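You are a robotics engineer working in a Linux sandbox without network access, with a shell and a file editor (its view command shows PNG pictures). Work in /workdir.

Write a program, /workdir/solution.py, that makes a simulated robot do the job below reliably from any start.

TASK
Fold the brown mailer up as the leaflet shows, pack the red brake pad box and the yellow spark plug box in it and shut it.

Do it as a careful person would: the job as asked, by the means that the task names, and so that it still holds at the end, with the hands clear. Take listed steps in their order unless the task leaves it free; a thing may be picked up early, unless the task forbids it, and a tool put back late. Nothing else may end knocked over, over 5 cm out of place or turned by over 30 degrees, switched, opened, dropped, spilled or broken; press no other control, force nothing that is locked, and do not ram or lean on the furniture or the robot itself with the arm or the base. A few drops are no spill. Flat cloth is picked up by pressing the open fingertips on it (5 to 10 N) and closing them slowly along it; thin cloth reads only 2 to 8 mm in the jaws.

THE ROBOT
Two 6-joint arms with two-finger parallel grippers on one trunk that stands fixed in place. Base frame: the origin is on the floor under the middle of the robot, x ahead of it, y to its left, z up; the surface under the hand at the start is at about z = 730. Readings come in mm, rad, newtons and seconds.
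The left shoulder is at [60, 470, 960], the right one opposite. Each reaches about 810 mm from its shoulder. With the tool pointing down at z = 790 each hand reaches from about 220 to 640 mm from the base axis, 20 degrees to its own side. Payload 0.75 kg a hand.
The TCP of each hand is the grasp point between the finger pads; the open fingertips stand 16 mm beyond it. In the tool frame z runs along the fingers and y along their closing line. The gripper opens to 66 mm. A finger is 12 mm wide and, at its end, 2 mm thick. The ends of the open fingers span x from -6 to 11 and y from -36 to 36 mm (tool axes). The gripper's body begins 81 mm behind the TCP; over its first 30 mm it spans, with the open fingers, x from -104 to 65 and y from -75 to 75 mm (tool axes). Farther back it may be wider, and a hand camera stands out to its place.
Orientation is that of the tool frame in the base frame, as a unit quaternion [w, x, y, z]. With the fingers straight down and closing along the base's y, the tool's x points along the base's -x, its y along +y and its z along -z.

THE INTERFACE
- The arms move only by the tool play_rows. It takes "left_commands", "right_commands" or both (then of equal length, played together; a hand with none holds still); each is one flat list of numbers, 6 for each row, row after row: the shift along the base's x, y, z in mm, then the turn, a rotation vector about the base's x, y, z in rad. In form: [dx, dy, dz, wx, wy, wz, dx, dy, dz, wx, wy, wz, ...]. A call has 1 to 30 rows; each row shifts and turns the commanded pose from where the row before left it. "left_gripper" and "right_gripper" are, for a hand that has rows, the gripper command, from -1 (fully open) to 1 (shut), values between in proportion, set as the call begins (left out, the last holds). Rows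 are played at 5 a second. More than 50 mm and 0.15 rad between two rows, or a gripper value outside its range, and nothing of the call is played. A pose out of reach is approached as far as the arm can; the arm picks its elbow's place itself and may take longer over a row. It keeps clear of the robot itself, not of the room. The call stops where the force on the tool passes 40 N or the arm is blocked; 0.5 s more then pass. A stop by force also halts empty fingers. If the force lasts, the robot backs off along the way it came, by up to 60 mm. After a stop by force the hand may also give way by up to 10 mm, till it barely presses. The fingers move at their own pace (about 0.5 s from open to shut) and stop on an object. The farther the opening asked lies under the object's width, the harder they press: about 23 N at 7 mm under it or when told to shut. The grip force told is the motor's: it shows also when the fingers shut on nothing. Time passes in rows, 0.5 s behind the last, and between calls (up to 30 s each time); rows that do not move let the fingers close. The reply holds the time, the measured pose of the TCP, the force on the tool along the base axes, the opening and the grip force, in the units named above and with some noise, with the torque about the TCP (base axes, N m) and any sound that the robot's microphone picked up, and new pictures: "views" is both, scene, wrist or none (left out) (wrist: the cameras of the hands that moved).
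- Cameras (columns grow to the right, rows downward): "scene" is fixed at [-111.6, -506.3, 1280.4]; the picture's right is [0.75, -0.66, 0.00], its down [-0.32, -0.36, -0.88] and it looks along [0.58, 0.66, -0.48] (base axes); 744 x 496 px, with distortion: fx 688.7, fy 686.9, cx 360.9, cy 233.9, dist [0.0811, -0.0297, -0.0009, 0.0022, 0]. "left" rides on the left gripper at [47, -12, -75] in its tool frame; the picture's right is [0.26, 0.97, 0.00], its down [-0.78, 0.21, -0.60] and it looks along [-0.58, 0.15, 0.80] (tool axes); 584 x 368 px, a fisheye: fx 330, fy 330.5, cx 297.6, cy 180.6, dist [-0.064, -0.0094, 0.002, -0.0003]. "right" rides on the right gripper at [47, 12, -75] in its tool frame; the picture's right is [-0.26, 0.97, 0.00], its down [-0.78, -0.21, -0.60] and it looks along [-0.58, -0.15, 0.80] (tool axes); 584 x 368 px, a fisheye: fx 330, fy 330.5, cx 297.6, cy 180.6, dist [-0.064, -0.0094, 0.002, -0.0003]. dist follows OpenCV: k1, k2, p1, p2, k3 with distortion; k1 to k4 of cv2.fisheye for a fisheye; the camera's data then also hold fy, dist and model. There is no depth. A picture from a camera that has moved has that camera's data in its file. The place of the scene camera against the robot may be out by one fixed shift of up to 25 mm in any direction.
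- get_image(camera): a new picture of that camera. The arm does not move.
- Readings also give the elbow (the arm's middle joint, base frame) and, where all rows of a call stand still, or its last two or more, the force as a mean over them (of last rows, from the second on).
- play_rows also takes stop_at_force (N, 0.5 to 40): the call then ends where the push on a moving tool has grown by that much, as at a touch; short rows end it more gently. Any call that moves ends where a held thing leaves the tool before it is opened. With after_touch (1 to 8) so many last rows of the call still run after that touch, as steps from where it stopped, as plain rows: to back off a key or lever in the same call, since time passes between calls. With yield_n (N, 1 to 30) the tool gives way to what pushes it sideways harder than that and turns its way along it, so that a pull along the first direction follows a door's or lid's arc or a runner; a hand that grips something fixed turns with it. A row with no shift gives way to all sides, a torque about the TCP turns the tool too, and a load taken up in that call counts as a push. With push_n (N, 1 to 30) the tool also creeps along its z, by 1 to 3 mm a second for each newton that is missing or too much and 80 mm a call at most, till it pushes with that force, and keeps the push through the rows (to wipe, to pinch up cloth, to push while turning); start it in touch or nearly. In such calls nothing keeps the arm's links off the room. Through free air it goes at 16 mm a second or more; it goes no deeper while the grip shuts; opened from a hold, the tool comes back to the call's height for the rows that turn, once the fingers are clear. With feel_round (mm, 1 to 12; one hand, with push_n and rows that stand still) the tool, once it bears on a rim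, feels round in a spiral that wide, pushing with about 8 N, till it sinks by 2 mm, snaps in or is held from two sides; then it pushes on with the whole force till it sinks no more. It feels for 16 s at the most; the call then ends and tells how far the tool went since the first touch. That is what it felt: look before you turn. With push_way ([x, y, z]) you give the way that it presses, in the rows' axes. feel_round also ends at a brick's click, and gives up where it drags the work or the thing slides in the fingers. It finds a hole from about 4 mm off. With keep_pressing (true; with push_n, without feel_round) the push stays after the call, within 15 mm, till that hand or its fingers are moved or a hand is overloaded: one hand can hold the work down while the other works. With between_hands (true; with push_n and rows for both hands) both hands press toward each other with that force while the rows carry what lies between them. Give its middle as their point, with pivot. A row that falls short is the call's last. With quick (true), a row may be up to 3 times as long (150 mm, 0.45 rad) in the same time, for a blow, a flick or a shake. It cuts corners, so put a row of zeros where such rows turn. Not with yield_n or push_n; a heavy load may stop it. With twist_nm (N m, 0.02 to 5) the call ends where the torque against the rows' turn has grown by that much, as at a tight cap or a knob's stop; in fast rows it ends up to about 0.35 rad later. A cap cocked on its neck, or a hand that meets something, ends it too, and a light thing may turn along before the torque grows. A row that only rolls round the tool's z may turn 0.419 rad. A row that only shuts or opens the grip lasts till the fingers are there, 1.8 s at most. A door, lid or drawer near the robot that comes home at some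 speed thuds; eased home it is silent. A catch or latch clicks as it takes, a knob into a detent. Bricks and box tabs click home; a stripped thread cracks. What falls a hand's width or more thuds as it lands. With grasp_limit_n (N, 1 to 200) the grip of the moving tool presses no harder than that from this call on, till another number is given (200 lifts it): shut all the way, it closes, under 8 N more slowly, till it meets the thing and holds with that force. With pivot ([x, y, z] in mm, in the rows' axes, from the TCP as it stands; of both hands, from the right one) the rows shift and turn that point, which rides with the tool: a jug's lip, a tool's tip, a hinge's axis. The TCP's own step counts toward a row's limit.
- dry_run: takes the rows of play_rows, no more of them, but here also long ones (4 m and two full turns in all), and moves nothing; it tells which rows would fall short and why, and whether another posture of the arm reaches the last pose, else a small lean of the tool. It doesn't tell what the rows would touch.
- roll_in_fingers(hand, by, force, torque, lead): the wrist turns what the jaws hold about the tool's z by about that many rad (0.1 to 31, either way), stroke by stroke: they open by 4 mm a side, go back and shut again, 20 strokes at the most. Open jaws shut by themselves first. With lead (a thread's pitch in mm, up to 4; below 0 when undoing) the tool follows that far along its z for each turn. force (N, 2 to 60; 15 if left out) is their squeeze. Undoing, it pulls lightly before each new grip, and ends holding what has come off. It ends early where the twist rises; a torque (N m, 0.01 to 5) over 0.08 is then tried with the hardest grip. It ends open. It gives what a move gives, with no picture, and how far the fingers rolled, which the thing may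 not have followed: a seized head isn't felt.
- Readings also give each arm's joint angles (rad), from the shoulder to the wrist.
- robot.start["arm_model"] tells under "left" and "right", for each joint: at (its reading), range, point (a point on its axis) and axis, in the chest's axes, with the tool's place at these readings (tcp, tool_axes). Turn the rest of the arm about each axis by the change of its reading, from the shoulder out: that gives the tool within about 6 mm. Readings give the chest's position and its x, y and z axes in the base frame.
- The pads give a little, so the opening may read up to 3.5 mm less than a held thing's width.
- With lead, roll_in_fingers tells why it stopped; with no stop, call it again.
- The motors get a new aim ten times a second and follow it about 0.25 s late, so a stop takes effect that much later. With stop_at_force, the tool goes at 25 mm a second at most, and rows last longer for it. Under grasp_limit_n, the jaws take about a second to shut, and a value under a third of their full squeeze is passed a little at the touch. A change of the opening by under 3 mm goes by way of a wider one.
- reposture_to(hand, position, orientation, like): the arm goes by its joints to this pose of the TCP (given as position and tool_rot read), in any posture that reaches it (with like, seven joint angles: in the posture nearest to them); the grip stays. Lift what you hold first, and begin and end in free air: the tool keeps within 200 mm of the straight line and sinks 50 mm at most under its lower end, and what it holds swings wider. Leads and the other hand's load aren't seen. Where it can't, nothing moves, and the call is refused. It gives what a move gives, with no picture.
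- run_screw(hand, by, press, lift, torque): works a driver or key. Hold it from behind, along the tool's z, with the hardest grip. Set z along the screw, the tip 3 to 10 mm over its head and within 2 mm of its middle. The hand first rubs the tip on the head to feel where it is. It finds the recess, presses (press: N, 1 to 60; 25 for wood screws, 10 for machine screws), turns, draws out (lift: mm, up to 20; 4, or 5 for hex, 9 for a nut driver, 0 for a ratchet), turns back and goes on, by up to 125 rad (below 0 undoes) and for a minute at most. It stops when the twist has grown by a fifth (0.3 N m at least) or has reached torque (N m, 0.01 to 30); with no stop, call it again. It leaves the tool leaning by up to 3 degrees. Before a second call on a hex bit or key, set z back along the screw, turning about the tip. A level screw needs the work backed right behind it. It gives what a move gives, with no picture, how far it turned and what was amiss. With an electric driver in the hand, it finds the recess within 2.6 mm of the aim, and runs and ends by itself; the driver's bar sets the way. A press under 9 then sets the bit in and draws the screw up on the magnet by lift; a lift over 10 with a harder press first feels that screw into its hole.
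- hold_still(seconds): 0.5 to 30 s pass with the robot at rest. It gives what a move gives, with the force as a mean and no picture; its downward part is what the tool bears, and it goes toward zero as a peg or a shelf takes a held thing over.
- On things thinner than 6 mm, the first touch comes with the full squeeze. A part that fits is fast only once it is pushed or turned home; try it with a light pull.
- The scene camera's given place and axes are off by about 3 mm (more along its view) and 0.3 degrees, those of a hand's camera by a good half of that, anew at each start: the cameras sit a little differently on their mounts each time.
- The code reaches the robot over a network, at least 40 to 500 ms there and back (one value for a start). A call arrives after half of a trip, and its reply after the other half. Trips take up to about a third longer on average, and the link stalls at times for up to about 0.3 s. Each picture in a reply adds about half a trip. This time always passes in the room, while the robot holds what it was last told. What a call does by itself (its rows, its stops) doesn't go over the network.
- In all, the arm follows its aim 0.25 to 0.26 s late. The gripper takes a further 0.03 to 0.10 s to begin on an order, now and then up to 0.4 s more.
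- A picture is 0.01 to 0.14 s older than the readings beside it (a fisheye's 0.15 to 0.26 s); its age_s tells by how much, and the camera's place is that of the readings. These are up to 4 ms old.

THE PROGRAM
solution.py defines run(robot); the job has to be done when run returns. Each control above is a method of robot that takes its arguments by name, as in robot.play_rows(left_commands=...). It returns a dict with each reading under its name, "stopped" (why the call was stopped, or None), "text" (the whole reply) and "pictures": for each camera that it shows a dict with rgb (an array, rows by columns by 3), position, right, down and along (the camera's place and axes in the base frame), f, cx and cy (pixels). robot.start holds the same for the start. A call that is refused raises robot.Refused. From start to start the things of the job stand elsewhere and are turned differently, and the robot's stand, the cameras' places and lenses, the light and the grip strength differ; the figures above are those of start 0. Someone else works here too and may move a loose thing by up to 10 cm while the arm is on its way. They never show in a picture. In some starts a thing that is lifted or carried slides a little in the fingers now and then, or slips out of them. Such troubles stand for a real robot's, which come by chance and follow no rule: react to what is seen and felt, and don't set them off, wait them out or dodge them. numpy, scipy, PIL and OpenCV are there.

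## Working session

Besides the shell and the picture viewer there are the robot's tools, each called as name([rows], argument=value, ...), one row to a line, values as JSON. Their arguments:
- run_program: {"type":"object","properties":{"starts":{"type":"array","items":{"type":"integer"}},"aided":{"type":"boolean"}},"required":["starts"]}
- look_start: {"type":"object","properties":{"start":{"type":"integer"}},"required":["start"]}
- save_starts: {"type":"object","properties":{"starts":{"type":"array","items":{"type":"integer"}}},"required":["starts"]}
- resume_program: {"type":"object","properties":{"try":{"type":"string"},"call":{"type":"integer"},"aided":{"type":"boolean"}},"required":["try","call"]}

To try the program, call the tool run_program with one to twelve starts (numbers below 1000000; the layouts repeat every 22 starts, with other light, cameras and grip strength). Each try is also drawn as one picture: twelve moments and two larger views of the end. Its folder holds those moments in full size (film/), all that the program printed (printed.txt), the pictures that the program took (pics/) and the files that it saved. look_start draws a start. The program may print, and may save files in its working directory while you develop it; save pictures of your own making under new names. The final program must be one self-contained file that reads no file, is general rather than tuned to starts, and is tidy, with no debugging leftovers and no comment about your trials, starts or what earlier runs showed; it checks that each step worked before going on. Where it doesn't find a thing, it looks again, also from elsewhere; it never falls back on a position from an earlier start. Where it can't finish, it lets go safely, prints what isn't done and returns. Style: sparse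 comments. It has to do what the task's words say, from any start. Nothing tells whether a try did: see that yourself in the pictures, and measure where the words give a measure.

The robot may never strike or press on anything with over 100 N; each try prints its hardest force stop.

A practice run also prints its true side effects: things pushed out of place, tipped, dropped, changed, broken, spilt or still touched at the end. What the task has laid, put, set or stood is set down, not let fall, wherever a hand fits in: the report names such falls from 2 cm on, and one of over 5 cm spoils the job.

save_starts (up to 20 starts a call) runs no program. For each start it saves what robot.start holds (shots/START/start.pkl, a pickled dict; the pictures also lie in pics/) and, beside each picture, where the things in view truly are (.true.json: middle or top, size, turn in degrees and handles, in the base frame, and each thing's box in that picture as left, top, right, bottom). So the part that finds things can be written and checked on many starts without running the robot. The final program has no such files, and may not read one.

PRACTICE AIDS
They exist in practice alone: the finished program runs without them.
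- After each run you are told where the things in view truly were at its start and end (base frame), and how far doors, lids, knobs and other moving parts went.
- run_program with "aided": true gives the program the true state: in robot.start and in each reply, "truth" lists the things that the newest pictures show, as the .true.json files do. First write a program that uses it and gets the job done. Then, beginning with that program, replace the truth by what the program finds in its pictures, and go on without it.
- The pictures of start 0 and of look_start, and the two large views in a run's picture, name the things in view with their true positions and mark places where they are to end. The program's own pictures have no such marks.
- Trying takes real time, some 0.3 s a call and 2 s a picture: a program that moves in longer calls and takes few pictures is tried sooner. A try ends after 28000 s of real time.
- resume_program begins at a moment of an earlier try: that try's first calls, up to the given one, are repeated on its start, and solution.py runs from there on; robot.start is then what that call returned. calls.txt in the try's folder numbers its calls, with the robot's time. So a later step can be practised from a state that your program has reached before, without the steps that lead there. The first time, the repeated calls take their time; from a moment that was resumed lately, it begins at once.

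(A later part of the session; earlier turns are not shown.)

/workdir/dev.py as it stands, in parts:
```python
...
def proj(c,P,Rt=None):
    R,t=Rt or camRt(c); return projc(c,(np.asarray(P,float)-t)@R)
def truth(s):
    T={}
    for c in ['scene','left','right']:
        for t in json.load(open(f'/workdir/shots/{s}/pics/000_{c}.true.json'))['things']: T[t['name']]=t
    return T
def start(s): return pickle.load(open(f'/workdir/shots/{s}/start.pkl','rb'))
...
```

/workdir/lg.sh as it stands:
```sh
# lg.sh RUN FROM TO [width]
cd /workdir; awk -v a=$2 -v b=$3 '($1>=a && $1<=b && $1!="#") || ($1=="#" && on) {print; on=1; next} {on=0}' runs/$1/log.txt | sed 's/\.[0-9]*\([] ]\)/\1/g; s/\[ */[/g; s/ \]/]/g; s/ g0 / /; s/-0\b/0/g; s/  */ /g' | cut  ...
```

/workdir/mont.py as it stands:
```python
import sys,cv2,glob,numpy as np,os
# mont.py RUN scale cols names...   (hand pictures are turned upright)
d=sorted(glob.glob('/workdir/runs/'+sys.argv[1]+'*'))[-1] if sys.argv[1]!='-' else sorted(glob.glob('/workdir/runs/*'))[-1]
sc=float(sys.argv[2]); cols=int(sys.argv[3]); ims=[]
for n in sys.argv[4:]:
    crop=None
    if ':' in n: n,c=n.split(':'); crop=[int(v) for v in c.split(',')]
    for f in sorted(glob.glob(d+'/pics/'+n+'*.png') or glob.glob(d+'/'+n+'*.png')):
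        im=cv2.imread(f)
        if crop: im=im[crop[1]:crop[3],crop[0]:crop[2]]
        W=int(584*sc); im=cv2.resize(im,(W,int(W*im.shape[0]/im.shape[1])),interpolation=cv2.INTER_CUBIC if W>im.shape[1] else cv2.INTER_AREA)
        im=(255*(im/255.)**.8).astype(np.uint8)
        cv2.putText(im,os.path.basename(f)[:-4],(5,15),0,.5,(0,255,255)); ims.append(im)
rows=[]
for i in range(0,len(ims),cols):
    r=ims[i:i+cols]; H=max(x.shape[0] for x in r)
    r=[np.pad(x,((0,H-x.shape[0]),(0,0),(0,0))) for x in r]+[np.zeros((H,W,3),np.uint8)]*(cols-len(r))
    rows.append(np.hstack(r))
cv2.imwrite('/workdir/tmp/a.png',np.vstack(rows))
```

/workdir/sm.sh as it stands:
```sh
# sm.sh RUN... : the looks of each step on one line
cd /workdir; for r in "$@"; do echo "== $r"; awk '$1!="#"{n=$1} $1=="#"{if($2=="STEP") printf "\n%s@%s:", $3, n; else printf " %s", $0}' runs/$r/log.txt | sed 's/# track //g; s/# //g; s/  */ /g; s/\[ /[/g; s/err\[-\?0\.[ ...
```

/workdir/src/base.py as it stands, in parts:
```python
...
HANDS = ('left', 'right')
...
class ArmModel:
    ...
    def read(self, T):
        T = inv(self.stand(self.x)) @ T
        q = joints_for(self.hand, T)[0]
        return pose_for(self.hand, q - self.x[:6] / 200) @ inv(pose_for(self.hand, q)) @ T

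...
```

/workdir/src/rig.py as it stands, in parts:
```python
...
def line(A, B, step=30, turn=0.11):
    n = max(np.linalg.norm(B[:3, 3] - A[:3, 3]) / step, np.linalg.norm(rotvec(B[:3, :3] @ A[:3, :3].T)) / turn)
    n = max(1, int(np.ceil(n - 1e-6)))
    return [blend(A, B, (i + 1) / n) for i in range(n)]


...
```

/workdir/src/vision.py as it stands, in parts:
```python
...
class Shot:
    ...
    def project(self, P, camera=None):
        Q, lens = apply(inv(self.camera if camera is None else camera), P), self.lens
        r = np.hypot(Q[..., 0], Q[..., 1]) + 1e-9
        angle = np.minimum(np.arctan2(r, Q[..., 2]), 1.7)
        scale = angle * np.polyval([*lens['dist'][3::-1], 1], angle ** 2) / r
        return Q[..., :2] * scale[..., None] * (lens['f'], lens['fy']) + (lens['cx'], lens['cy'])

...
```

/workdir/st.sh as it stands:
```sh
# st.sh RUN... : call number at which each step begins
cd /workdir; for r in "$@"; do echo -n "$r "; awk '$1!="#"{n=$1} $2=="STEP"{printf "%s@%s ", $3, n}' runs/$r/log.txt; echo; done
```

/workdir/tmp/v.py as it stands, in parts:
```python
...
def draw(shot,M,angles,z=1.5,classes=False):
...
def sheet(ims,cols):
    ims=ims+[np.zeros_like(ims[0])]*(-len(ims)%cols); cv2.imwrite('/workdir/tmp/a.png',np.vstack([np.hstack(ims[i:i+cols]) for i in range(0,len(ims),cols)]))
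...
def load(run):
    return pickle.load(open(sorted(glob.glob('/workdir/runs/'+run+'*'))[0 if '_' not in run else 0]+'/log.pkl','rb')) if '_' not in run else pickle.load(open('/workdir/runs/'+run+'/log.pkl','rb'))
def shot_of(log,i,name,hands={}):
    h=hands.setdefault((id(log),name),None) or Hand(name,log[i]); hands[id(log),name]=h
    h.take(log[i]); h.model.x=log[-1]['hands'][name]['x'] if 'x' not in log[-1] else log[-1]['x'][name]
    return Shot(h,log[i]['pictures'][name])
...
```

```bash
cd /workdir && W=420 sh sm.sh 060_start122 060_start117; sh st.sh 060_start122 060_start117 060_start118 060_start121; ls runs/060_start122 | head -30
```

```text
== 060_start122

0@: calibrate misfit 2 edge 251 [0 -2 ] [-1 -0 -0] [1 0 -3] q M [327 -31 2]  
1@26: q q q q q M [332 120 1]  q q q q q q M [330 155 1]  q q q q q q q q q q q q M [406 137 9]  B=81/82
2@81: q q q q q q q q q q q q q q TROUBLE front wall not done

== 060_start117

0@: calibrate misfit 2 edge 294 [-2 1] [-0 -0 -0] [-0 0 0] q M [349 56 -16]  
1@26: q M [308 221 -13]  q M [327 196 -0]  q M [394 192 1]  B=82/82
2@57: q M [392 191 0]  F=83/83 B=78/78
3@68: q M [376 128 2]  F=84/84 B=71/71 lfe=87/92 lbe=88/89
4@90: q M [383 142 -1]  F=84/84 B=65/66 rfe=87/93 rbe=88/86
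5@112: q q q M [363 37 -2] err[-1 0 -0] F=85/84 B=75/79 ro=43/50 rt=101/33 ri=1/74 q q M [365 41 -2] err[-1 -0 0] F=84/84 B=80/85 ro=50/50 rt=99/35 ri=0/74 q q M [368 38 -3] err[-1 -0 0 ] F=84/84 B=80/82 ro=52/52 rt=97/35 ri=0/73 TROUBLE right side wall not done

060_start122 0@ 1@26 2@81 
060_start117 0@ 1@26 2@57 3@68 4@90 5@112 
060_start118 0@ 1@26 2@57 3@68 4@90 5@112 6@156 7@198 8@212 9@228 10@262 11@287 12@311 
060_start121 0@ 1@26 2@46 3@57 4@79 5@101 6@145 
c10_left.png
c110_left.png
c111_right.png
c112_left.png
c11_left.png
c13_right.png
c14_right.png
c15_right.png
c16_right.png
c17_right.png
c18_right.png
c19_right.png
c20_right.png
c21_right.png
c22_right.png
c24_left.png
c25_left.png
c26_right.png
c2_left.png
c33_left.png
c34_right.png
c35_left.png
c36_right.png
c37_left.png
c38_right.png
c3_left.png
c45_left.png
c46_right.png
c47_left.png
c48_right.png
```

```bash
cd /workdir && sh lg.sh 060_start122 24 115 200; ls runs/060_start122/*.png runs/060_start122/film | tail -20; ls runs/060_start122 | grep -v '^c'
```

```text
24 survey l [95 235 171] d[-1 2 1] F[-8 5 -1] o66 
# edge 251 [0 -2] [-1 0 0] [1 0 -3]
25 look l [-30 174 188] d[0 -1 -1] F[7 -9 -1] o66 
26 look r [-31 -175 187] d[-2 0 -2] F[-6 -5 -3] o66 
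# track q0.93
# M [327 -31 2] err[0 0 0] 
# STEP 1 back wall
27 press l [36 39 34] d[2 -1 7] F[0 -1 3] o60 
28 press l [33 39 8] d[-1 -1 -1] F[-2 1 4] o60 
29 press l [37 41 1] d[5 -4 10] F[1 -2 14] o60 
30 drag l [31 69 1] d[5 -4 5] F[0 1 1] o60 M332,125,732 2 t0
31 unpress l [31 69 10] d[2 -1 -3] F[4 -5 -6] o60 
32 unpress l [29 72 109] d[0 2 -4] F[1 0 -6] o60 
33 look l [-36 204 189] d[0 0 0] F[7 -5 -1] o66 
34 look r [-33 -149 193] d[-1 1 4] F[-7 -10 -3] o66 
# track q0.46
# track q0.05
35 look l [-67 245 190] d[0 1 0] F[6 -4 0] o66 
36 look r [-62 -186 187] d[1 0 -2] F[7 10 0] o66 
# track q0.50
# track q0.40
37 look l [0 160 189] d[0 1 -1] F[-6 6 -2] o66 
38 look r [1 -160 192] d[2 -1 2] F[-9 -10 -3] o66 
# track q0.91
# M [332 120 1] err[0 0 0] 
39 press l [34 39 30] d[1 -1 3] F[2 -2 4] o60 
40 press l [35 40 10] d[1 0 0] F[1 -2 4] o60 
41 press l [33 41 0] d[3 -3 5] F[-2 3 11] o60 M332,125,731 2 t0
42 drag l [28 34 1] d[1 -3 5] F[-1 0 -1] o60 M329,160,732 2 t0
43 unpress l [29 33 11] d[-2 -1 -2] F[2 -2 -6] o60 
44 unpress l [29 36 110] d[-2 1 -3] F[-1 0 -5] o60 
45 look l [-35 169 190] d[0 -1 0] F[7 -5 -1] o66 
46 look r [-36 -184 187] d[-3 1 -2] F[8 12 0] o66 
# track q0.48
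# track q0.08
47 look l [-59 215 189] d[0 0 0] F[6 -4 -1] o66 
48 look r [-59 -215 190] d[1 -1 0] F[7 11 1] o66 
# track q0.44
# track q0.29
49 look l [0 161 187] d[-1 1 -2] F[-6 3 -2] o66 
50 look r [1 -187 193] d[2 -2 3] F[-8 -10 -3] o66 
# track q0.46
# track q0.07
# M [330 155 1] err[0 0 0] 
51 take_ear l [72 182 114] d[0 -1 4] F[2 1 2] o44 
52 take_ear l [87 172 7] d[1 0 4] F[-7 0 4] o44 
53 take_ear l [85 117 4] d[1 0 0] F[6 1 -7] o44 
54 take_ear l [85 118 3] d[0 0 0] F[7 0 -2] o2 g20 M329,160,733 2 t2 lbe=14
55 stand_wall l [77 118 29] d[-1 -2 1] F[-7 0 6] o3 g21 M383,152,739 -1 t6 B=28 F=5 lbe=15
56 stand_wall l [32 119 26] d[2 0 1] F[7 1 -5] o3 g20 M385,153,737 -1 t5 B=139 F=3 lbe=-18
57 stand_wall l [31 120 27] d[1 0 2] F[3 1 -4] o2 g20 M384,152,741 -1 t8 B=141 F=4 lbe=-21
58 stand_wall l [57 121 32] d[-2 -1 -3] F[-6 1 3] o2 g20 M405,142,743 10 t7 B=86 F=2 lbe=-6
59 drop_ear l [56 123 32] d[-1 -1 -3] F[-4 0 4] o30 M405,141,731 10 t0 B=81
60 drop_ear l [62 172 45] d[0 0 -3] F[6 1 -9] o30 
61 look l [-12 192 190] d[-1 -1 0] F[8 -4 -1] o66 
62 look r [-72 -156 189] d[0 0 -1] F[-9 -12 -2] o66 rbe=-1
# track q0.07
# track q0.07
63 look l [-35 237 190] d[0 0 0] F[8 -4 0] o66 
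64 look r [-109 -183 186] d[-2 3 -4] F[10 12 0] o66 
# track q0.37
# track q0.07
65 look l [14 174 190] d[0 1 0] F[-6 3 -1] o66 
66 look r [-40 -163 194] d[2 -3 5] F[-12 -13 -3] o66 
# track q0.46
# track q0.32
67 take_ear l [70 176 32] d[1 -1 2] F[-6 0 5] o44 
68 take_ear l [60 122 28] d[-1 -1 -1] F[5 1 -7] o44 
69 take_ear l [59 122 30] d[0 0 0] F[-2 -1 0] o2 g20 M408,142,732 11 t1
70 stand_wall l [51 122 33] d[1 0 0] F[6 0 -6] o2 g20 M407,142,741 11 t5 B=101 lbe=-10
71 stand_wall l [34 122 27] d[3 2 2] F[6 2 -5] o3 g20 M386,150,738 0 t6 B=140 F=4 lbe=-19 rbe=-5
72 stand_wall l [33 123 27] d[2 2 2] F[4 2 -4] o2 g21 M385,150,741 0 t7 B=141 lbe=-21 rbe=-11
73 stand_wall l [56 123 33] d[1 1 -2] F[-4 0 0] o2 g20 M407,142,743 10 t6 B=86 lbe=-6 rbe=-1
74 drop_ear l [56 124 33] d[1 1 -2] F[-2 2 0] o30 M405,142,731 10 t0 B=82 F=1
75 drop_ear l [62 173 47] d[2 2 -1] F[6 0 -9] o30 
76 look l [-15 191 188] d[-1 -1 -2] F[9 -4 -1] o66 
77 look r [-74 -155 186] d[-4 2 -3] F[12 14 1] o66 
# track q0.49
# track q0.05
78 look l [-54 216 190] d[0 0 0] F[7 -5 0] o66 
79 look r [-61 -216 189] d[4 -3 0] F[14 10 0] o66 
# track q0.03
# track q0.04
80 look l [1 160 188] d[-1 0 -1] F[-6 5 -2] o66 
81 look r [-5 -164 194] d[-2 2 4] F[-16 -13 -4] o66 
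# track q0.43
# track q0.10
# M [406 137 9] err[0 0 0] B=81/82
# STEP 2 front wall
82 press l [-24 38 32] d[1 -2 5] F[1 -1 3] o60 
83 press l [-25 41 8] d[0 1 -1] F[0 0 4] o60 
84 press l [-25 40 0] d[4 -4 5] F[3 -2 12] o60 
85 drag l [-33 32 1] d[3 -4 5] F[0 -1 -2] o60 M410,182,731 9 t0 B=78
86 unpress l [-32 30 12] d[0 -2 -1] F[3 -3 -6] o60 
87 unpress l [-32 32 111] d[0 0 -2] F[1 0 -6] o60 
88 look l [-36 167 190] d[0 -1 1] F[8 -5 0] o66 
89 look r [-39 -204 185] d[-2 1 -5] F[16 14 2] o66 
# track q0.02
# track q0.09
90 look l [-66 207 189] d[-1 0 -1] F[7 -4 -1] o66 
91 look r [-66 -222 189] d[1 -1 0] F[14 11 1] o66 
# track q0.03
# track q0.03
92 look l [-5 153 189] d[1 1 -1] F[-7 4 -2] o66 
93 look r [-3 -208 195] d[3 -3 6] F[-17 -12 -4] o66 
# track q0.07
# track q0.06
94 look l [-35 167 190] d[1 0 1] F[8 -4 0] o66 
95 look r [-39 -203 184] d[-3 2 -5] F[17 14 2] o66 
# track q0.02
# track q0.07
96 look l [-66 207 191] d[0 0 1] F[7 -3 0] o66 
97 look r [-66 -221 189] d[0 0 0] F[13 11 1] o66 
# track q0.04
# track q0.05
98 look l [-7 153 189] d[-1 1 -1] F[-6 3 -2] o66 
99 look r [-5 -207 194] d[2 -2 4] F[-16 -12 -4] o66 
# track q0.09
# track q0.08
100 take_ear l [-84 163 5] d[2 0 2] F[0 1 4] o44 
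101 take_ear l [-95 108 2] d[-2 -1 -1] F[4 0 2] o44 
102 take_ear l [-95 109 4] d[1 0 1] F[-1 -1 -9] o2 g20 M413,183,732 9 t0 B=77 F=0 lfe=12
103 stand_wall l [-86 108 22] d[4 1 1] F[-3 2 -6] o2 g20 M416,175,756 10 t32 F=4 lfe=39
104 stand_wall l [107 186 35] d[0 0 0] F[-3 0 4] o0 g14 stopped in row 17 (left hand): the held thing left the tool; the commanded heard:thud M564,266,165 118 t108
105 stand_wall l [55 128 24] d[1 -1 -1] F[-2 0 -7] o0 g15 M500,240,52 100 t78
106 stand_wall l [54 127 25] d[0 -2 0] F[0 1 -5] o0 g15 
107 stand_wall l [60 151 33] d[0 -1 -2] F[4 0 -9] o0 g15 
108 drop_ear l [60 151 33] d[0 0 -1] F[2 0 -7] o30 
109 drop_ear l [109 140 42] d[1 -1 -2] F[-3 -2 -7] o30 
110 look l [111 125 188] d[0 2 -1] F[9 -4 0] o66 
111 look r [-235 184 182] d[2 2 -8] F[12 15 0] o66 
# track q0.49
# track q0.33
112 look l [-93 -28 189] d[0 0 0] F[-3 3 -1] o66 left :row 7 (row 7: the arm is stretched; short by 12 mm and 0 rad) 
113 take_ear l [-168 -72 186] d[0 0 0] F[1 0 4] o44 left :row 25 (row 25: joint 2 at its end (1 is at the shoulder); short by 10 mm and 0 rad) 
114 look l [-59 -74 176] d[0 0 0] F[-5 1 2] o66 left :row 12 (row 12: joint 2 at its end (1 is at the shoulder); short by 17 mm and 0 rad) 
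# TROUBLE front wall not done
runs/060_start122/c96_left.png
runs/060_start122/c97_right.png
runs/060_start122/c98_left.png
runs/060_start122/c99_right.png
runs/060_start122/c9_left.png
runs/060_start122/film.png

runs/060_start122/film:
00_0s.png
01_19s.png
02_40s.png
03_66s.png
04_86s.png
05_105s.png
06_126s.png
07_155s.png
08_194s.png
09_260s.png
10_309s.png
11_352s.png
film
film.png
index.pkl
log.pkl
log.txt
pics
printed.txt
solution.py
```

```bash
cd /workdir && python3 mont.py 060_start122 0.8 3 c25_left c26_right c33_left c34_right c45_left c46_right c61_left c62_right c88_left; cat tmp/v.py
```

```text
import sys,os,time; sys.path.insert(0,'/workdir'); os.chdir('/workdir/tmp')
exec(open('/workdir/solution.py').read())
from dev import start,truth
def layout(s):
    m=truth(s)['brown mailer']; return flat(*m['centre'][:2],m['yaw']+90)
def draw(shot,M,angles,z=1.5,classes=False):
    im=shot.lens['rgb'][:,:,::-1].copy(); im=(255*(im/255.)**.8).astype(np.uint8)
    if classes: im[shot.card]=(0,140,255); im[shot.clear]=(255,255,255); im[shot.table]=(0,160,0)
    im=cv2.resize(im,None,fx=z,fy=z,interpolation=cv2.INTER_CUBIC)
    if M is not None:
        e=shot.edges(M,angles,3); r=shot.misses(e,M,angles)
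        for P in contours(angles,3): cv2.polylines(im,[((shot.project(apply(M,P))+.5)*z*16-8).astype(np.int32)],True,(255,128,0),1,cv2.LINE_AA,4)
        for p,x in zip(e.pixels,r): cv2.circle(im,tuple(((p+.5)*z).astype(int)),1,(0,255,0) if abs(x)<1.2 else (0,0,255),-1)
    return im
def sheet(ims,cols):
    ims=ims+[np.zeros_like(ims[0])]*(-len(ims)%cols); cv2.imwrite('/workdir/tmp/a.png',np.vstack([np.hstack(ims[i:i+cols]) for i in range(0,len(ims),cols)]))
def xyt(M): return vec(M[0,3],M[1,3],np.degrees(np.arctan2(M[1,0],M[0,0])))
import glob
def load(run):
    return pickle.load(open(sorted(glob.glob('/workdir/runs/'+run+'*'))[0 if '_' not in run else 0]+'/log.pkl','rb')) if '_' not in run else pickle.load(open('/workdir/runs/'+run+'/log.pkl','rb'))
def shot_of(log,i,name,hands={}):
    h=hands.setdefault((id(log),name),None) or Hand(name,log[i]); hands[id(log),name]=h
    h.take(log[i]); h.model.x=log[-1]['hands'][name]['x'] if 'x' not in log[-1] else log[-1]['x'][name]
    return Shot(h,log[i]['pictures'][name])
def looks(run):
    log=load(run); out=[]; A=dict.fromkeys(CREASES,0); M=None
    for i,r in enumerate(log):
        if r is None: continue
        A.update({LONG[k]:v for k,v in truth_dict(r).items()}); Mt=truth_pose(r); M=M if Mt is None else Mt
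        if r.get('where')=='photograph' and r['pictures']:
            if out and out[-1]['i']>=i-2 and list(r['pictures'])[0] not in out[-1]['pics']: out[-1]['pics'][list(r['pictures'])[0]]=i; out[-1].update(i=i,A=dict(A),M=log[-1]['G']@M)
            else: out.append(dict(i=i,pics={list(r['pictures'])[0]:i},job=r['job'],A=dict(A),M=log[-1]['G']@M,after=[x['where'] for x in log[:i] if x and x.get('where') not in (None,'photograph','let_go','bear','unpress','park')][-1]))
    return log,out
def sh(n): return SHORT[FULL[n]]
```

View /workdir/tmp/a.png

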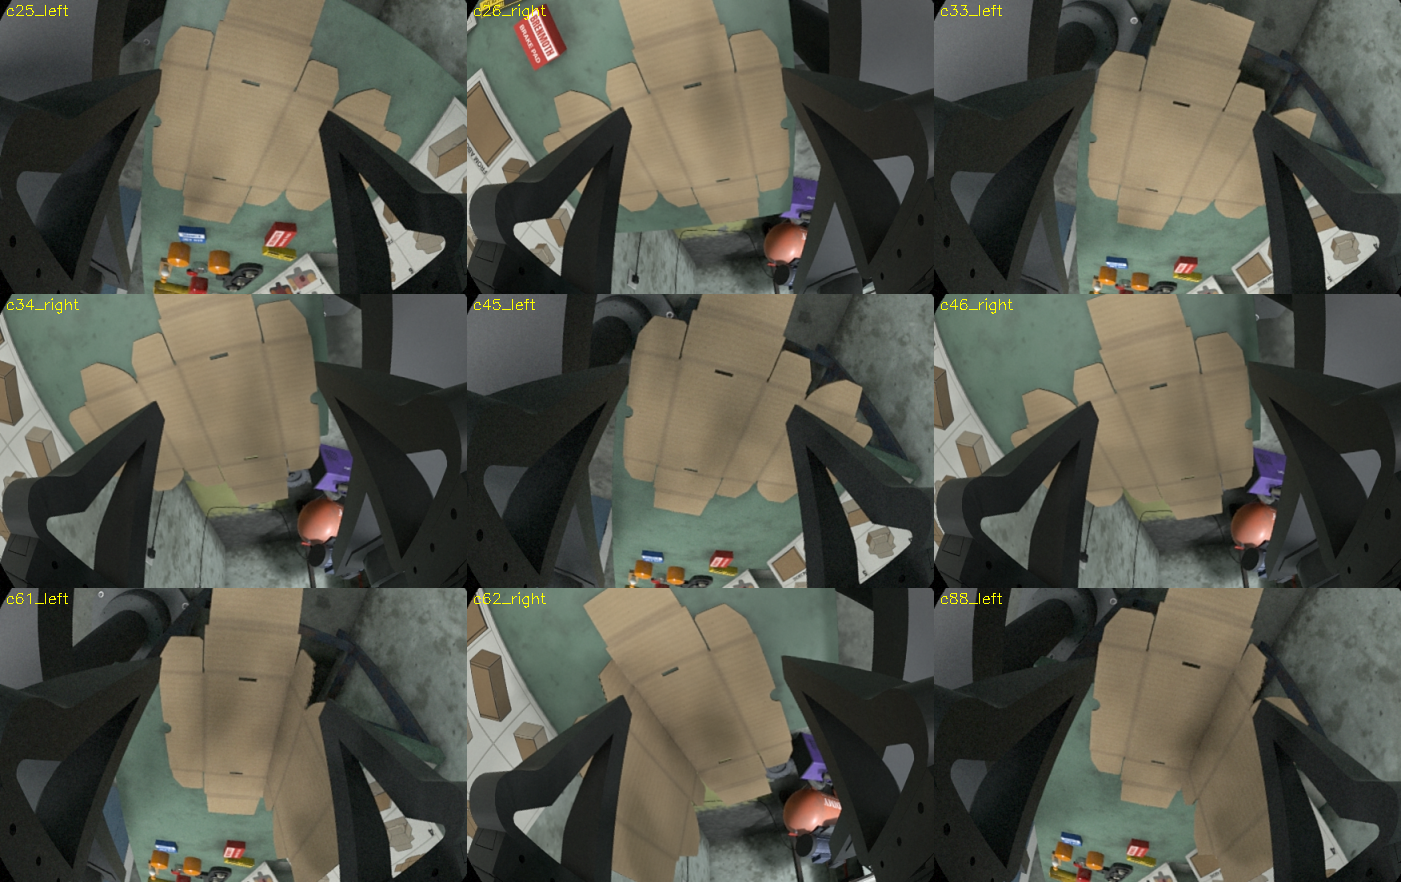

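```bash
cd /workdir && cat > tmp/gr.py <<'E'
exec(open('/workdir/tmp/v.py').read())
for run in sys.argv[1:]:
    log=load(run); out={'left':[], 'right':[]}
    for i,r in enumerate(log):
        if r and i and r['pictures']:
            for n in r['pictures']:
                if n in HANDS: s=shot_of(log,i,n); out[n].append(np.r_[s.hand.green])
    for n in HANDS:
        G=np.array(out[n]); print(run,n[0],'a %.2f..%.2f med %.2f | b %.2f..%.2f med %.2f | l %d..%d'%(G[:,0].min(),G[:,0].max(),np.median(G[:,0]),G[:,1].min(),G[:,1].max(),np.median(G[:,1]),G[:,2].min(),G[:,2].max()))
E
python3 tmp/gr.py $(cd runs; ls -d 060_*)
```

```text
060_start110 l a -0.18..-0.14 med -0.15 | b -0.23..-0.21 med -0.22 | l 75..99
060_start110 r a -0.13..-0.09 med -0.11 | b -0.26..-0.24 med -0.25 | l 71..93
060_start113 l a -0.14..-0.09 med -0.13 | b -0.21..-0.17 med -0.21 | l 82..108
060_start113 r a -0.19..-0.16 med -0.17 | b -0.18..-0.16 med -0.16 | l 69..109
060_start114 l a -0.19..-0.13 med -0.18 | b -0.13..-0.08 med -0.12 | l 76..91
060_start114 r a -0.26..-0.22 med -0.24 | b -0.09..-0.06 med -0.08 | l 71..89
060_start115 l a -0.26..-0.07 med -0.15 | b -0.17..-0.07 med -0.11 | l 76..113
060_start115 r a -0.19..-0.14 med -0.18 | b -0.18..-0.15 med -0.17 | l 78..117
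060_start117 l a -0.18..-0.11 med -0.17 | b -0.20..-0.15 med -0.19 | l 89..123
060_start117 r a -0.14..-0.10 med -0.13 | b -0.21..-0.19 med -0.20 | l 96..123
060_start118 l a -0.25..-0.20 med -0.23 | b -0.17..-0.14 med -0.16 | l 75..98
060_start118 r a -0.13..-0.09 med -0.11 | b -0.18..-0.16 med -0.17 | l 85..116
060_start119 l a -0.21..-0.17 med -0.19 | b -0.19..-0.17 med -0.18 | l 76..97
060_start119 r a -0.17..-0.11 med -0.15 | b -0.20..-0.18 med -0.19 | l 82..108
060_start121 l a -0.19..-0.15 med -0.18 | b -0.21..-0.17 med -0.20 | l 80..96
060_start121 r a -0.21..-0.11 med -0.19 | b -0.19..-0.07 med -0.17 | l 91..119
060_start122 l a -0.25..-0.08 med -0.10 | b -0.15..-0.07 med -0.07 | l 77..108
060_start122 r a -0.24..-0.10 med -0.22 | b -0.15..-0.06 med -0.14 | l 82..107
060_start124 l a -0.24..-0.08 med -0.22 | b -0.20..-0.11 med -0.20 | l 79..113
060_start124 r a -0.27..-0.10 med -0.25 | b -0.17..-0.07 med -0.16 | l 83..108
060_start129 l a -0.17..-0.11 med -0.14 | b -0.23..-0.20 med -0.23 | l 78..105
060_start129 r a -0.19..-0.12 med -0.15 | b -0.21..-0.18 med -0.20 | l 81..112
060_start130 l a -0.17..-0.14 med -0.15 | b -0.26..-0.24 med -0.25 | l 79..105
060_start130 r a -0.16..-0.11 med -0.14 | b -0.26..-0.23 med -0.25 | l 80..104
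```

```bash
cd /workdir && cat > tmp/t.py <<'E'
exec(open('/workdir/tmp/v.py').read())
log=load('060_start122')
ims=[]
for i,n in ((24,'left'),(45,'left'),(88,'left'),(89,'right')):
    s=shot_of(log,i,n); im=draw(s,None,{},1.2)
    for y,c in ((251,(0,0,255)),(220,(0,255,255))):
        P=s.project(np.array([[x,y,730] for x in range(200,640,20)],float)); cv2.polylines(im,[(P*1.2).astype(np.int32)],False,c,1)
    ims.append(im)
sheet(ims,2)
for i in (101,102,103,104):
    r=log[i]; print(i,r['left_position'],[(t['name'][13:],t.get('centre'),t.get('pivot'),t.get('now'),t.get('tilt')) for t in r['truth'] if t['name'].startswith('brown')][:8])
E
python3 tmp/t.py
```

```text
101 [304.1, 285.3, 746.8] [('', [410.0, 182.0, 731.0], None, None, 0), ('inside', None, None, None, None), ('left front ear', [315.0, 281.0, 732.0], [317.0, 258.0, 732.0], -0.0, None), ('left outer wall', [392.0, 303.0, 731.0], [396.0, 274.0, 731.0], -0.6, None), ('left wall top', [387.0, 335.0, 731.0], [388.0, 331.0, 731.0], -0.0, None), ('left inner wall', [383.0, 366.0, 730.0], [387.0, 338.0, 731.0], -0.0, None), ('front wall', [331.0, 170.0, 732.0], [359.0, 174.0, 731.0], 1.2, None), ('left back ear', [453.0, 301.0, 758.0], [454.0, 279.0, 761.0], -5.9, None)]
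102 [306.6, 287.1, 749.3] [('', [413.0, 183.0, 732.0], None, None, 0), ('inside', None, None, None, None), ('left front ear', [318.0, 281.0, 738.0], [319.0, 259.0, 733.0], 11.7, None), ('left outer wall', [394.0, 304.0, 732.0], [399.0, 275.0, 733.0], -0.6, None), ('left wall top', [389.0, 336.0, 732.0], [390.0, 332.0, 732.0], -0.0, None), ('left inner wall', [385.0, 367.0, 732.0], [389.0, 339.0, 732.0], -0.0, None), ('front wall', [333.0, 171.0, 733.0], [362.0, 175.0, 733.0], 0.2, None), ('left back ear', [455.0, 303.0, 759.0], [457.0, 280.0, 761.0], -5.9, None)]
103 [318.7, 284.2, 766.2] [('', [416.0, 175.0, 756.0], None, None, 32), ('inside', None, None, None, None), ('left front ear', [329.0, 277.0, 749.0], [325.0, 255.0, 745.0], 38.8, None), ('left outer wall', [396.0, 285.0, 704.0], [401.0, 259.0, 717.0], -0.6, None), ('left wall top', [390.0, 314.0, 691.0], [391.0, 310.0, 692.0], -0.0, None), ('right inner wall', [447.0, 9.0, 835.0], [442.0, 34.0, 822.0], 0.6, None), ('front wall', [340.0, 174.0, 783.0], [367.0, 174.0, 772.0], 3.7, None), ('left inner wall', [385.0, 342.0, 677.0], [390.0, 316.0, 689.0], -0.0, None)]
104 [351.6, 286.2, 775.9] [('', [564.0, 266.0, 165.0], None, None, 108)]
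```

View /workdir/tmp/a.png

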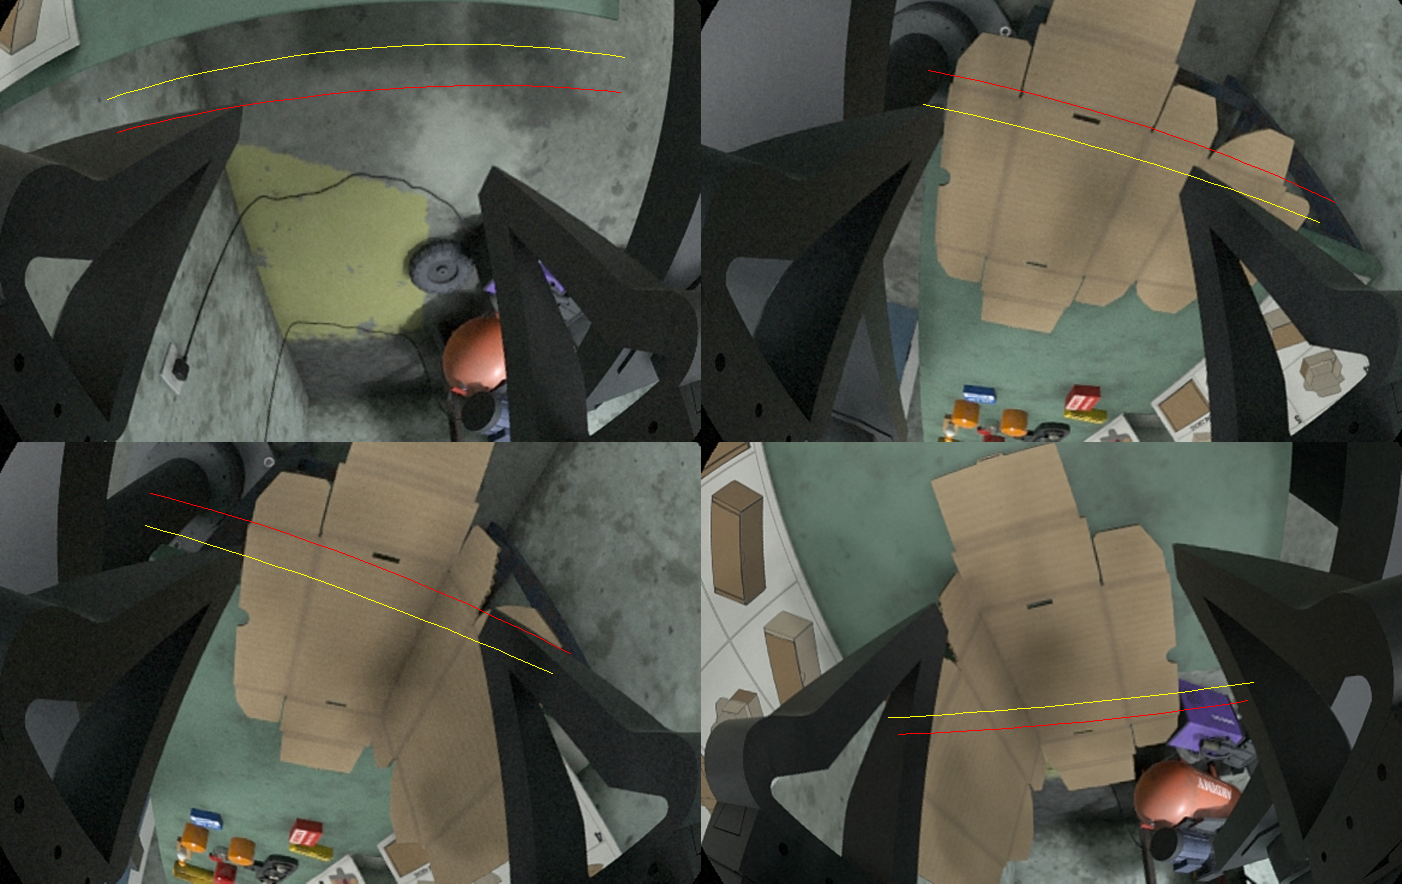

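```bash
cd /workdir && cat dev.py | head -50; ls shots/12 shots/12/pics; python3 - <<'E'
import sys; sys.path.insert(0,'/workdir')
from dev import start,truth
for s in range(22):
    T=truth(s); m=T['brown mailer']
    print(s,'M',[int(x) for x in m['centre'][:2]],int(m['yaw']+90),' '.join('%s(%d,%d)'%(k[:9],*(t.get('centre') or t.get('top'))[:2]) for k,t in T.items() if not k.startswith('brown mailer') and (t.get('centre') or t.get('top'))))
E
```

```text
import numpy as np, cv2, json, pickle, glob, os
from scipy.spatial.transform import Rotation as Rot
def loadpic(path):
    c=json.load(open(path+'.json')); c['rgb']=cv2.imread(path+'.png')[:,:,::-1].copy(); return c
def camRt(c):
    R=np.array([c['right'],c['down'],c['along']],float).T
    u,_,vt=np.linalg.svd(R); return u@vt,np.array(c['position'],float)
def projc(c,Q):
    Q=np.asarray(Q,float); d=c['dist']
    if c['model']=='fisheye':
        r=np.hypot(Q[...,0],Q[...,1])+1e-9; th=np.arctan2(r,Q[...,2]); t2=th*th
        s=th*(1+t2*(d[0]+t2*(d[1]+t2*(d[2]+t2*d[3]))))/r
        x,y=Q[...,0]*s,Q[...,1]*s
    else:
        a,b=Q[...,0]/Q[...,2],Q[...,1]/Q[...,2]; r2=a*a+b*b
        k=1+r2*(d[0]+r2*(d[1]+r2*d[4]))
        x=a*k+2*d[2]*a*b+d[3]*(r2+2*a*a); y=b*k+d[2]*(r2+2*b*b)+2*d[3]*a*b
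    return np.stack([c['f']*x+c['cx'],c['fy']*y+c['cy']],-1)
def proj(c,P,Rt=None):
    R,t=Rt or camRt(c); return projc(c,(np.asarray(P,float)-t)@R)
def truth(s):
    T={}
    for c in ['scene','left','right']:
        for t in json.load(open(f'/workdir/shots/{s}/pics/000_{c}.true.json'))['things']: T[t['name']]=t
    return T
def start(s): return pickle.load(open(f'/workdir/shots/{s}/start.pkl','rb'))
def ortho(c,ctr,yaw,z,ur=(-130,280),vr=(-240,240),s=3,Rt=None):
    u=np.arange(ur[1],ur[0],-1/s); v=np.arange(vr[1],vr[0],-1/s)
    V,U=np.meshgrid(v,u); a=np.radians(yaw+90)
    P=np.stack([ctr[0]+U*np.cos(a)-V*np.sin(a),ctr[1]+U*np.sin(a)+V*np.cos(a),np.full_like(U,z)],-1)
    m=proj(c,P,Rt).astype(np.float32)
    return cv2.remap(c['rgb'],m[...,0],m[...,1],cv2.INTER_CUBIC)[:,:,::-1].copy()
shots/12:
pics
start.pkl

shots/12/pics:
000_left.json
000_left.png
000_left.true.json
000_right.json
000_right.png
000_right.true.json
000_scene.json
000_scene.png
000_scene.true.json
0 M [326, 69] -1 red brake(545,-132) yellow sp(529,-232) round ora(305,-300) chrome re(370,-385) blue jet (342,-197) black lam(485,-435)
1 M [354, 38] 33 red brake(487,-222) yellow sp(564,-140) round ora(305,-300) blue jet (323,-163)
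2 M [372, 30] -3 red brake(545,-171) yellow sp(484,-243) round ora(455,-300) blue jet (396,-232)
3 M [323, -30] 23 red brake(560,-139) yellow sp(463,-170) round ora(305,-300) blue jet (287,-232) chrome re(370,-385) large whi(280,-417)
4 M [306, 24] -8 red brake(545,-137) yellow sp(524,-251) round ora(305,-300) chrome re(370,-385) blue jet (324,-230) large whi(280,-417) black lam(485,-435) red refle(360,-457)
5 M [373, 16] -9 red brake(581,-272) yellow sp(513,-260) round ora(455,-350) large whi(330,-467) chrome re(420,-435)
6 M [251, 7] 11 red brake(499,-248) yellow sp(364,-260) round ora(255,-350) chrome re(320,-435) blue jet (234,-252) black lam(435,-485)
7 M [352, 57] -16 red brake(576,-151) yellow sp(377,-223) blue jet (262,-205) round ora(405,-300)
8 M [373, 20] 23 red brake(546,-182) yellow sp(381,-216)
9 M [350, 63] -4 red brake(478,-182) yellow sp(553,-260) round ora(405,-300)
10 M [343, 77] -21 red brake(505,-266) yellow sp(483,-154) blue jet (381,-159) round ora(305,-300)
11 M [355, 57] -7 red brake(532,-159) yellow sp(492,-270) round ora(305,-300) blue jet (299,-221)
12 M [328, -27] 3 red brake(493,-239) yellow sp(530,-318)
13 M [335, 69] 12 red brake(509,-175) yellow sp(380,-236) blue jet (260,-138) round ora(305,-300)
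14 M [358, -12] 5 red brake(581,-228) yellow sp(470,-263) round ora(355,-350) chrome re(420,-435) large whi(330,-467) red refle(410,-507) blue jet (333,-276) black lam(535,-485) small ora(330,-515)
15 M [378, 48] 19 red brake(554,-180) yellow sp(462,-198) round ora(305,-300) blue jet (299,-159) chrome re(370,-385) black lam(485,-435) large whi(280,-417)
16 M [353, 85] 12 red brake(458,-177) yellow sp(553,-247) round ora(305,-300) blue jet (325,-185)
17 M [315, 51] 17 red brake(520,-258) yellow sp(386,-218) round ora(305,-300) chrome re(370,-385) large whi(280,-417) red refle(360,-457) blue jet (268,-165) black lam(485,-435) small ora(280,-465)
18 M [366, 47] 15 red brake(520,-260) yellow sp(547,-140) blue jet (284,-192)
19 M [292, -18] -18 red brake(461,-256) yellow sp(346,-253)
20 M [345, 72] -19 red brake(519,-231) yellow sp(537,-140) round ora(305,-300) blue jet (272,-208)
21 M [309, 44] 7 red brake(522,-159) yellow sp(503,-260) round ora(405,-300)
```

```bash
cd /workdir && cat > tmp/edge_all.py <<'E'
import sys; sys.path.insert(0,'/workdir')
from dev import *
ims=[]
for s in range(22):
    c=start(s)['pictures']['scene']
    x=np.arange(700,150,-2.); y=np.arange(400,-450,-2.); Y,X=np.meshgrid(y,x)
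    m=proj(c,np.stack([X,Y,np.full_like(X,730)],-1)).astype(np.float32)
    im=cv2.remap(c['rgb'],m[...,0],m[...,1],cv2.INTER_LINEAR)[:,:,::-1].copy()
    for yy in (150,200,250,300): cv2.line(im,(int((400-yy)/2),0),(int((400-yy)/2),40),(0,0,255),1)
    cv2.putText(im,str(s),(380,20),0,.7,(0,255,255),2); ims.append(im)
ims+=[np.zeros_like(ims[0])]*2
cv2.imwrite('/workdir/tmp/a.png',np.vstack([np.hstack(ims[i:i+4]) for i in range(0,24,4)]))
E
python3 tmp/edge_all.py; grep -h "# edge" runs/06*/log.txt runs/059*/log.txt | cut -c1-12 | tr '\n' ' '; ls -d runs/060*
```

```text
# edge 293 [ # edge 293 [ # edge 295 [ # edge 251 [ # edge 294 [ # edge 290 [ # edge 295 [ # edge 300 [ # edge 251 [ # edge 243 [ # edge 245 [ # edge 290 [ runs/060_start110
runs/060_start113
runs/060_start114
runs/060_start115
runs/060_start117
runs/060_start118
runs/060_start119
runs/060_start121
runs/060_start122
runs/060_start124
runs/060_start129
runs/060_start130
```

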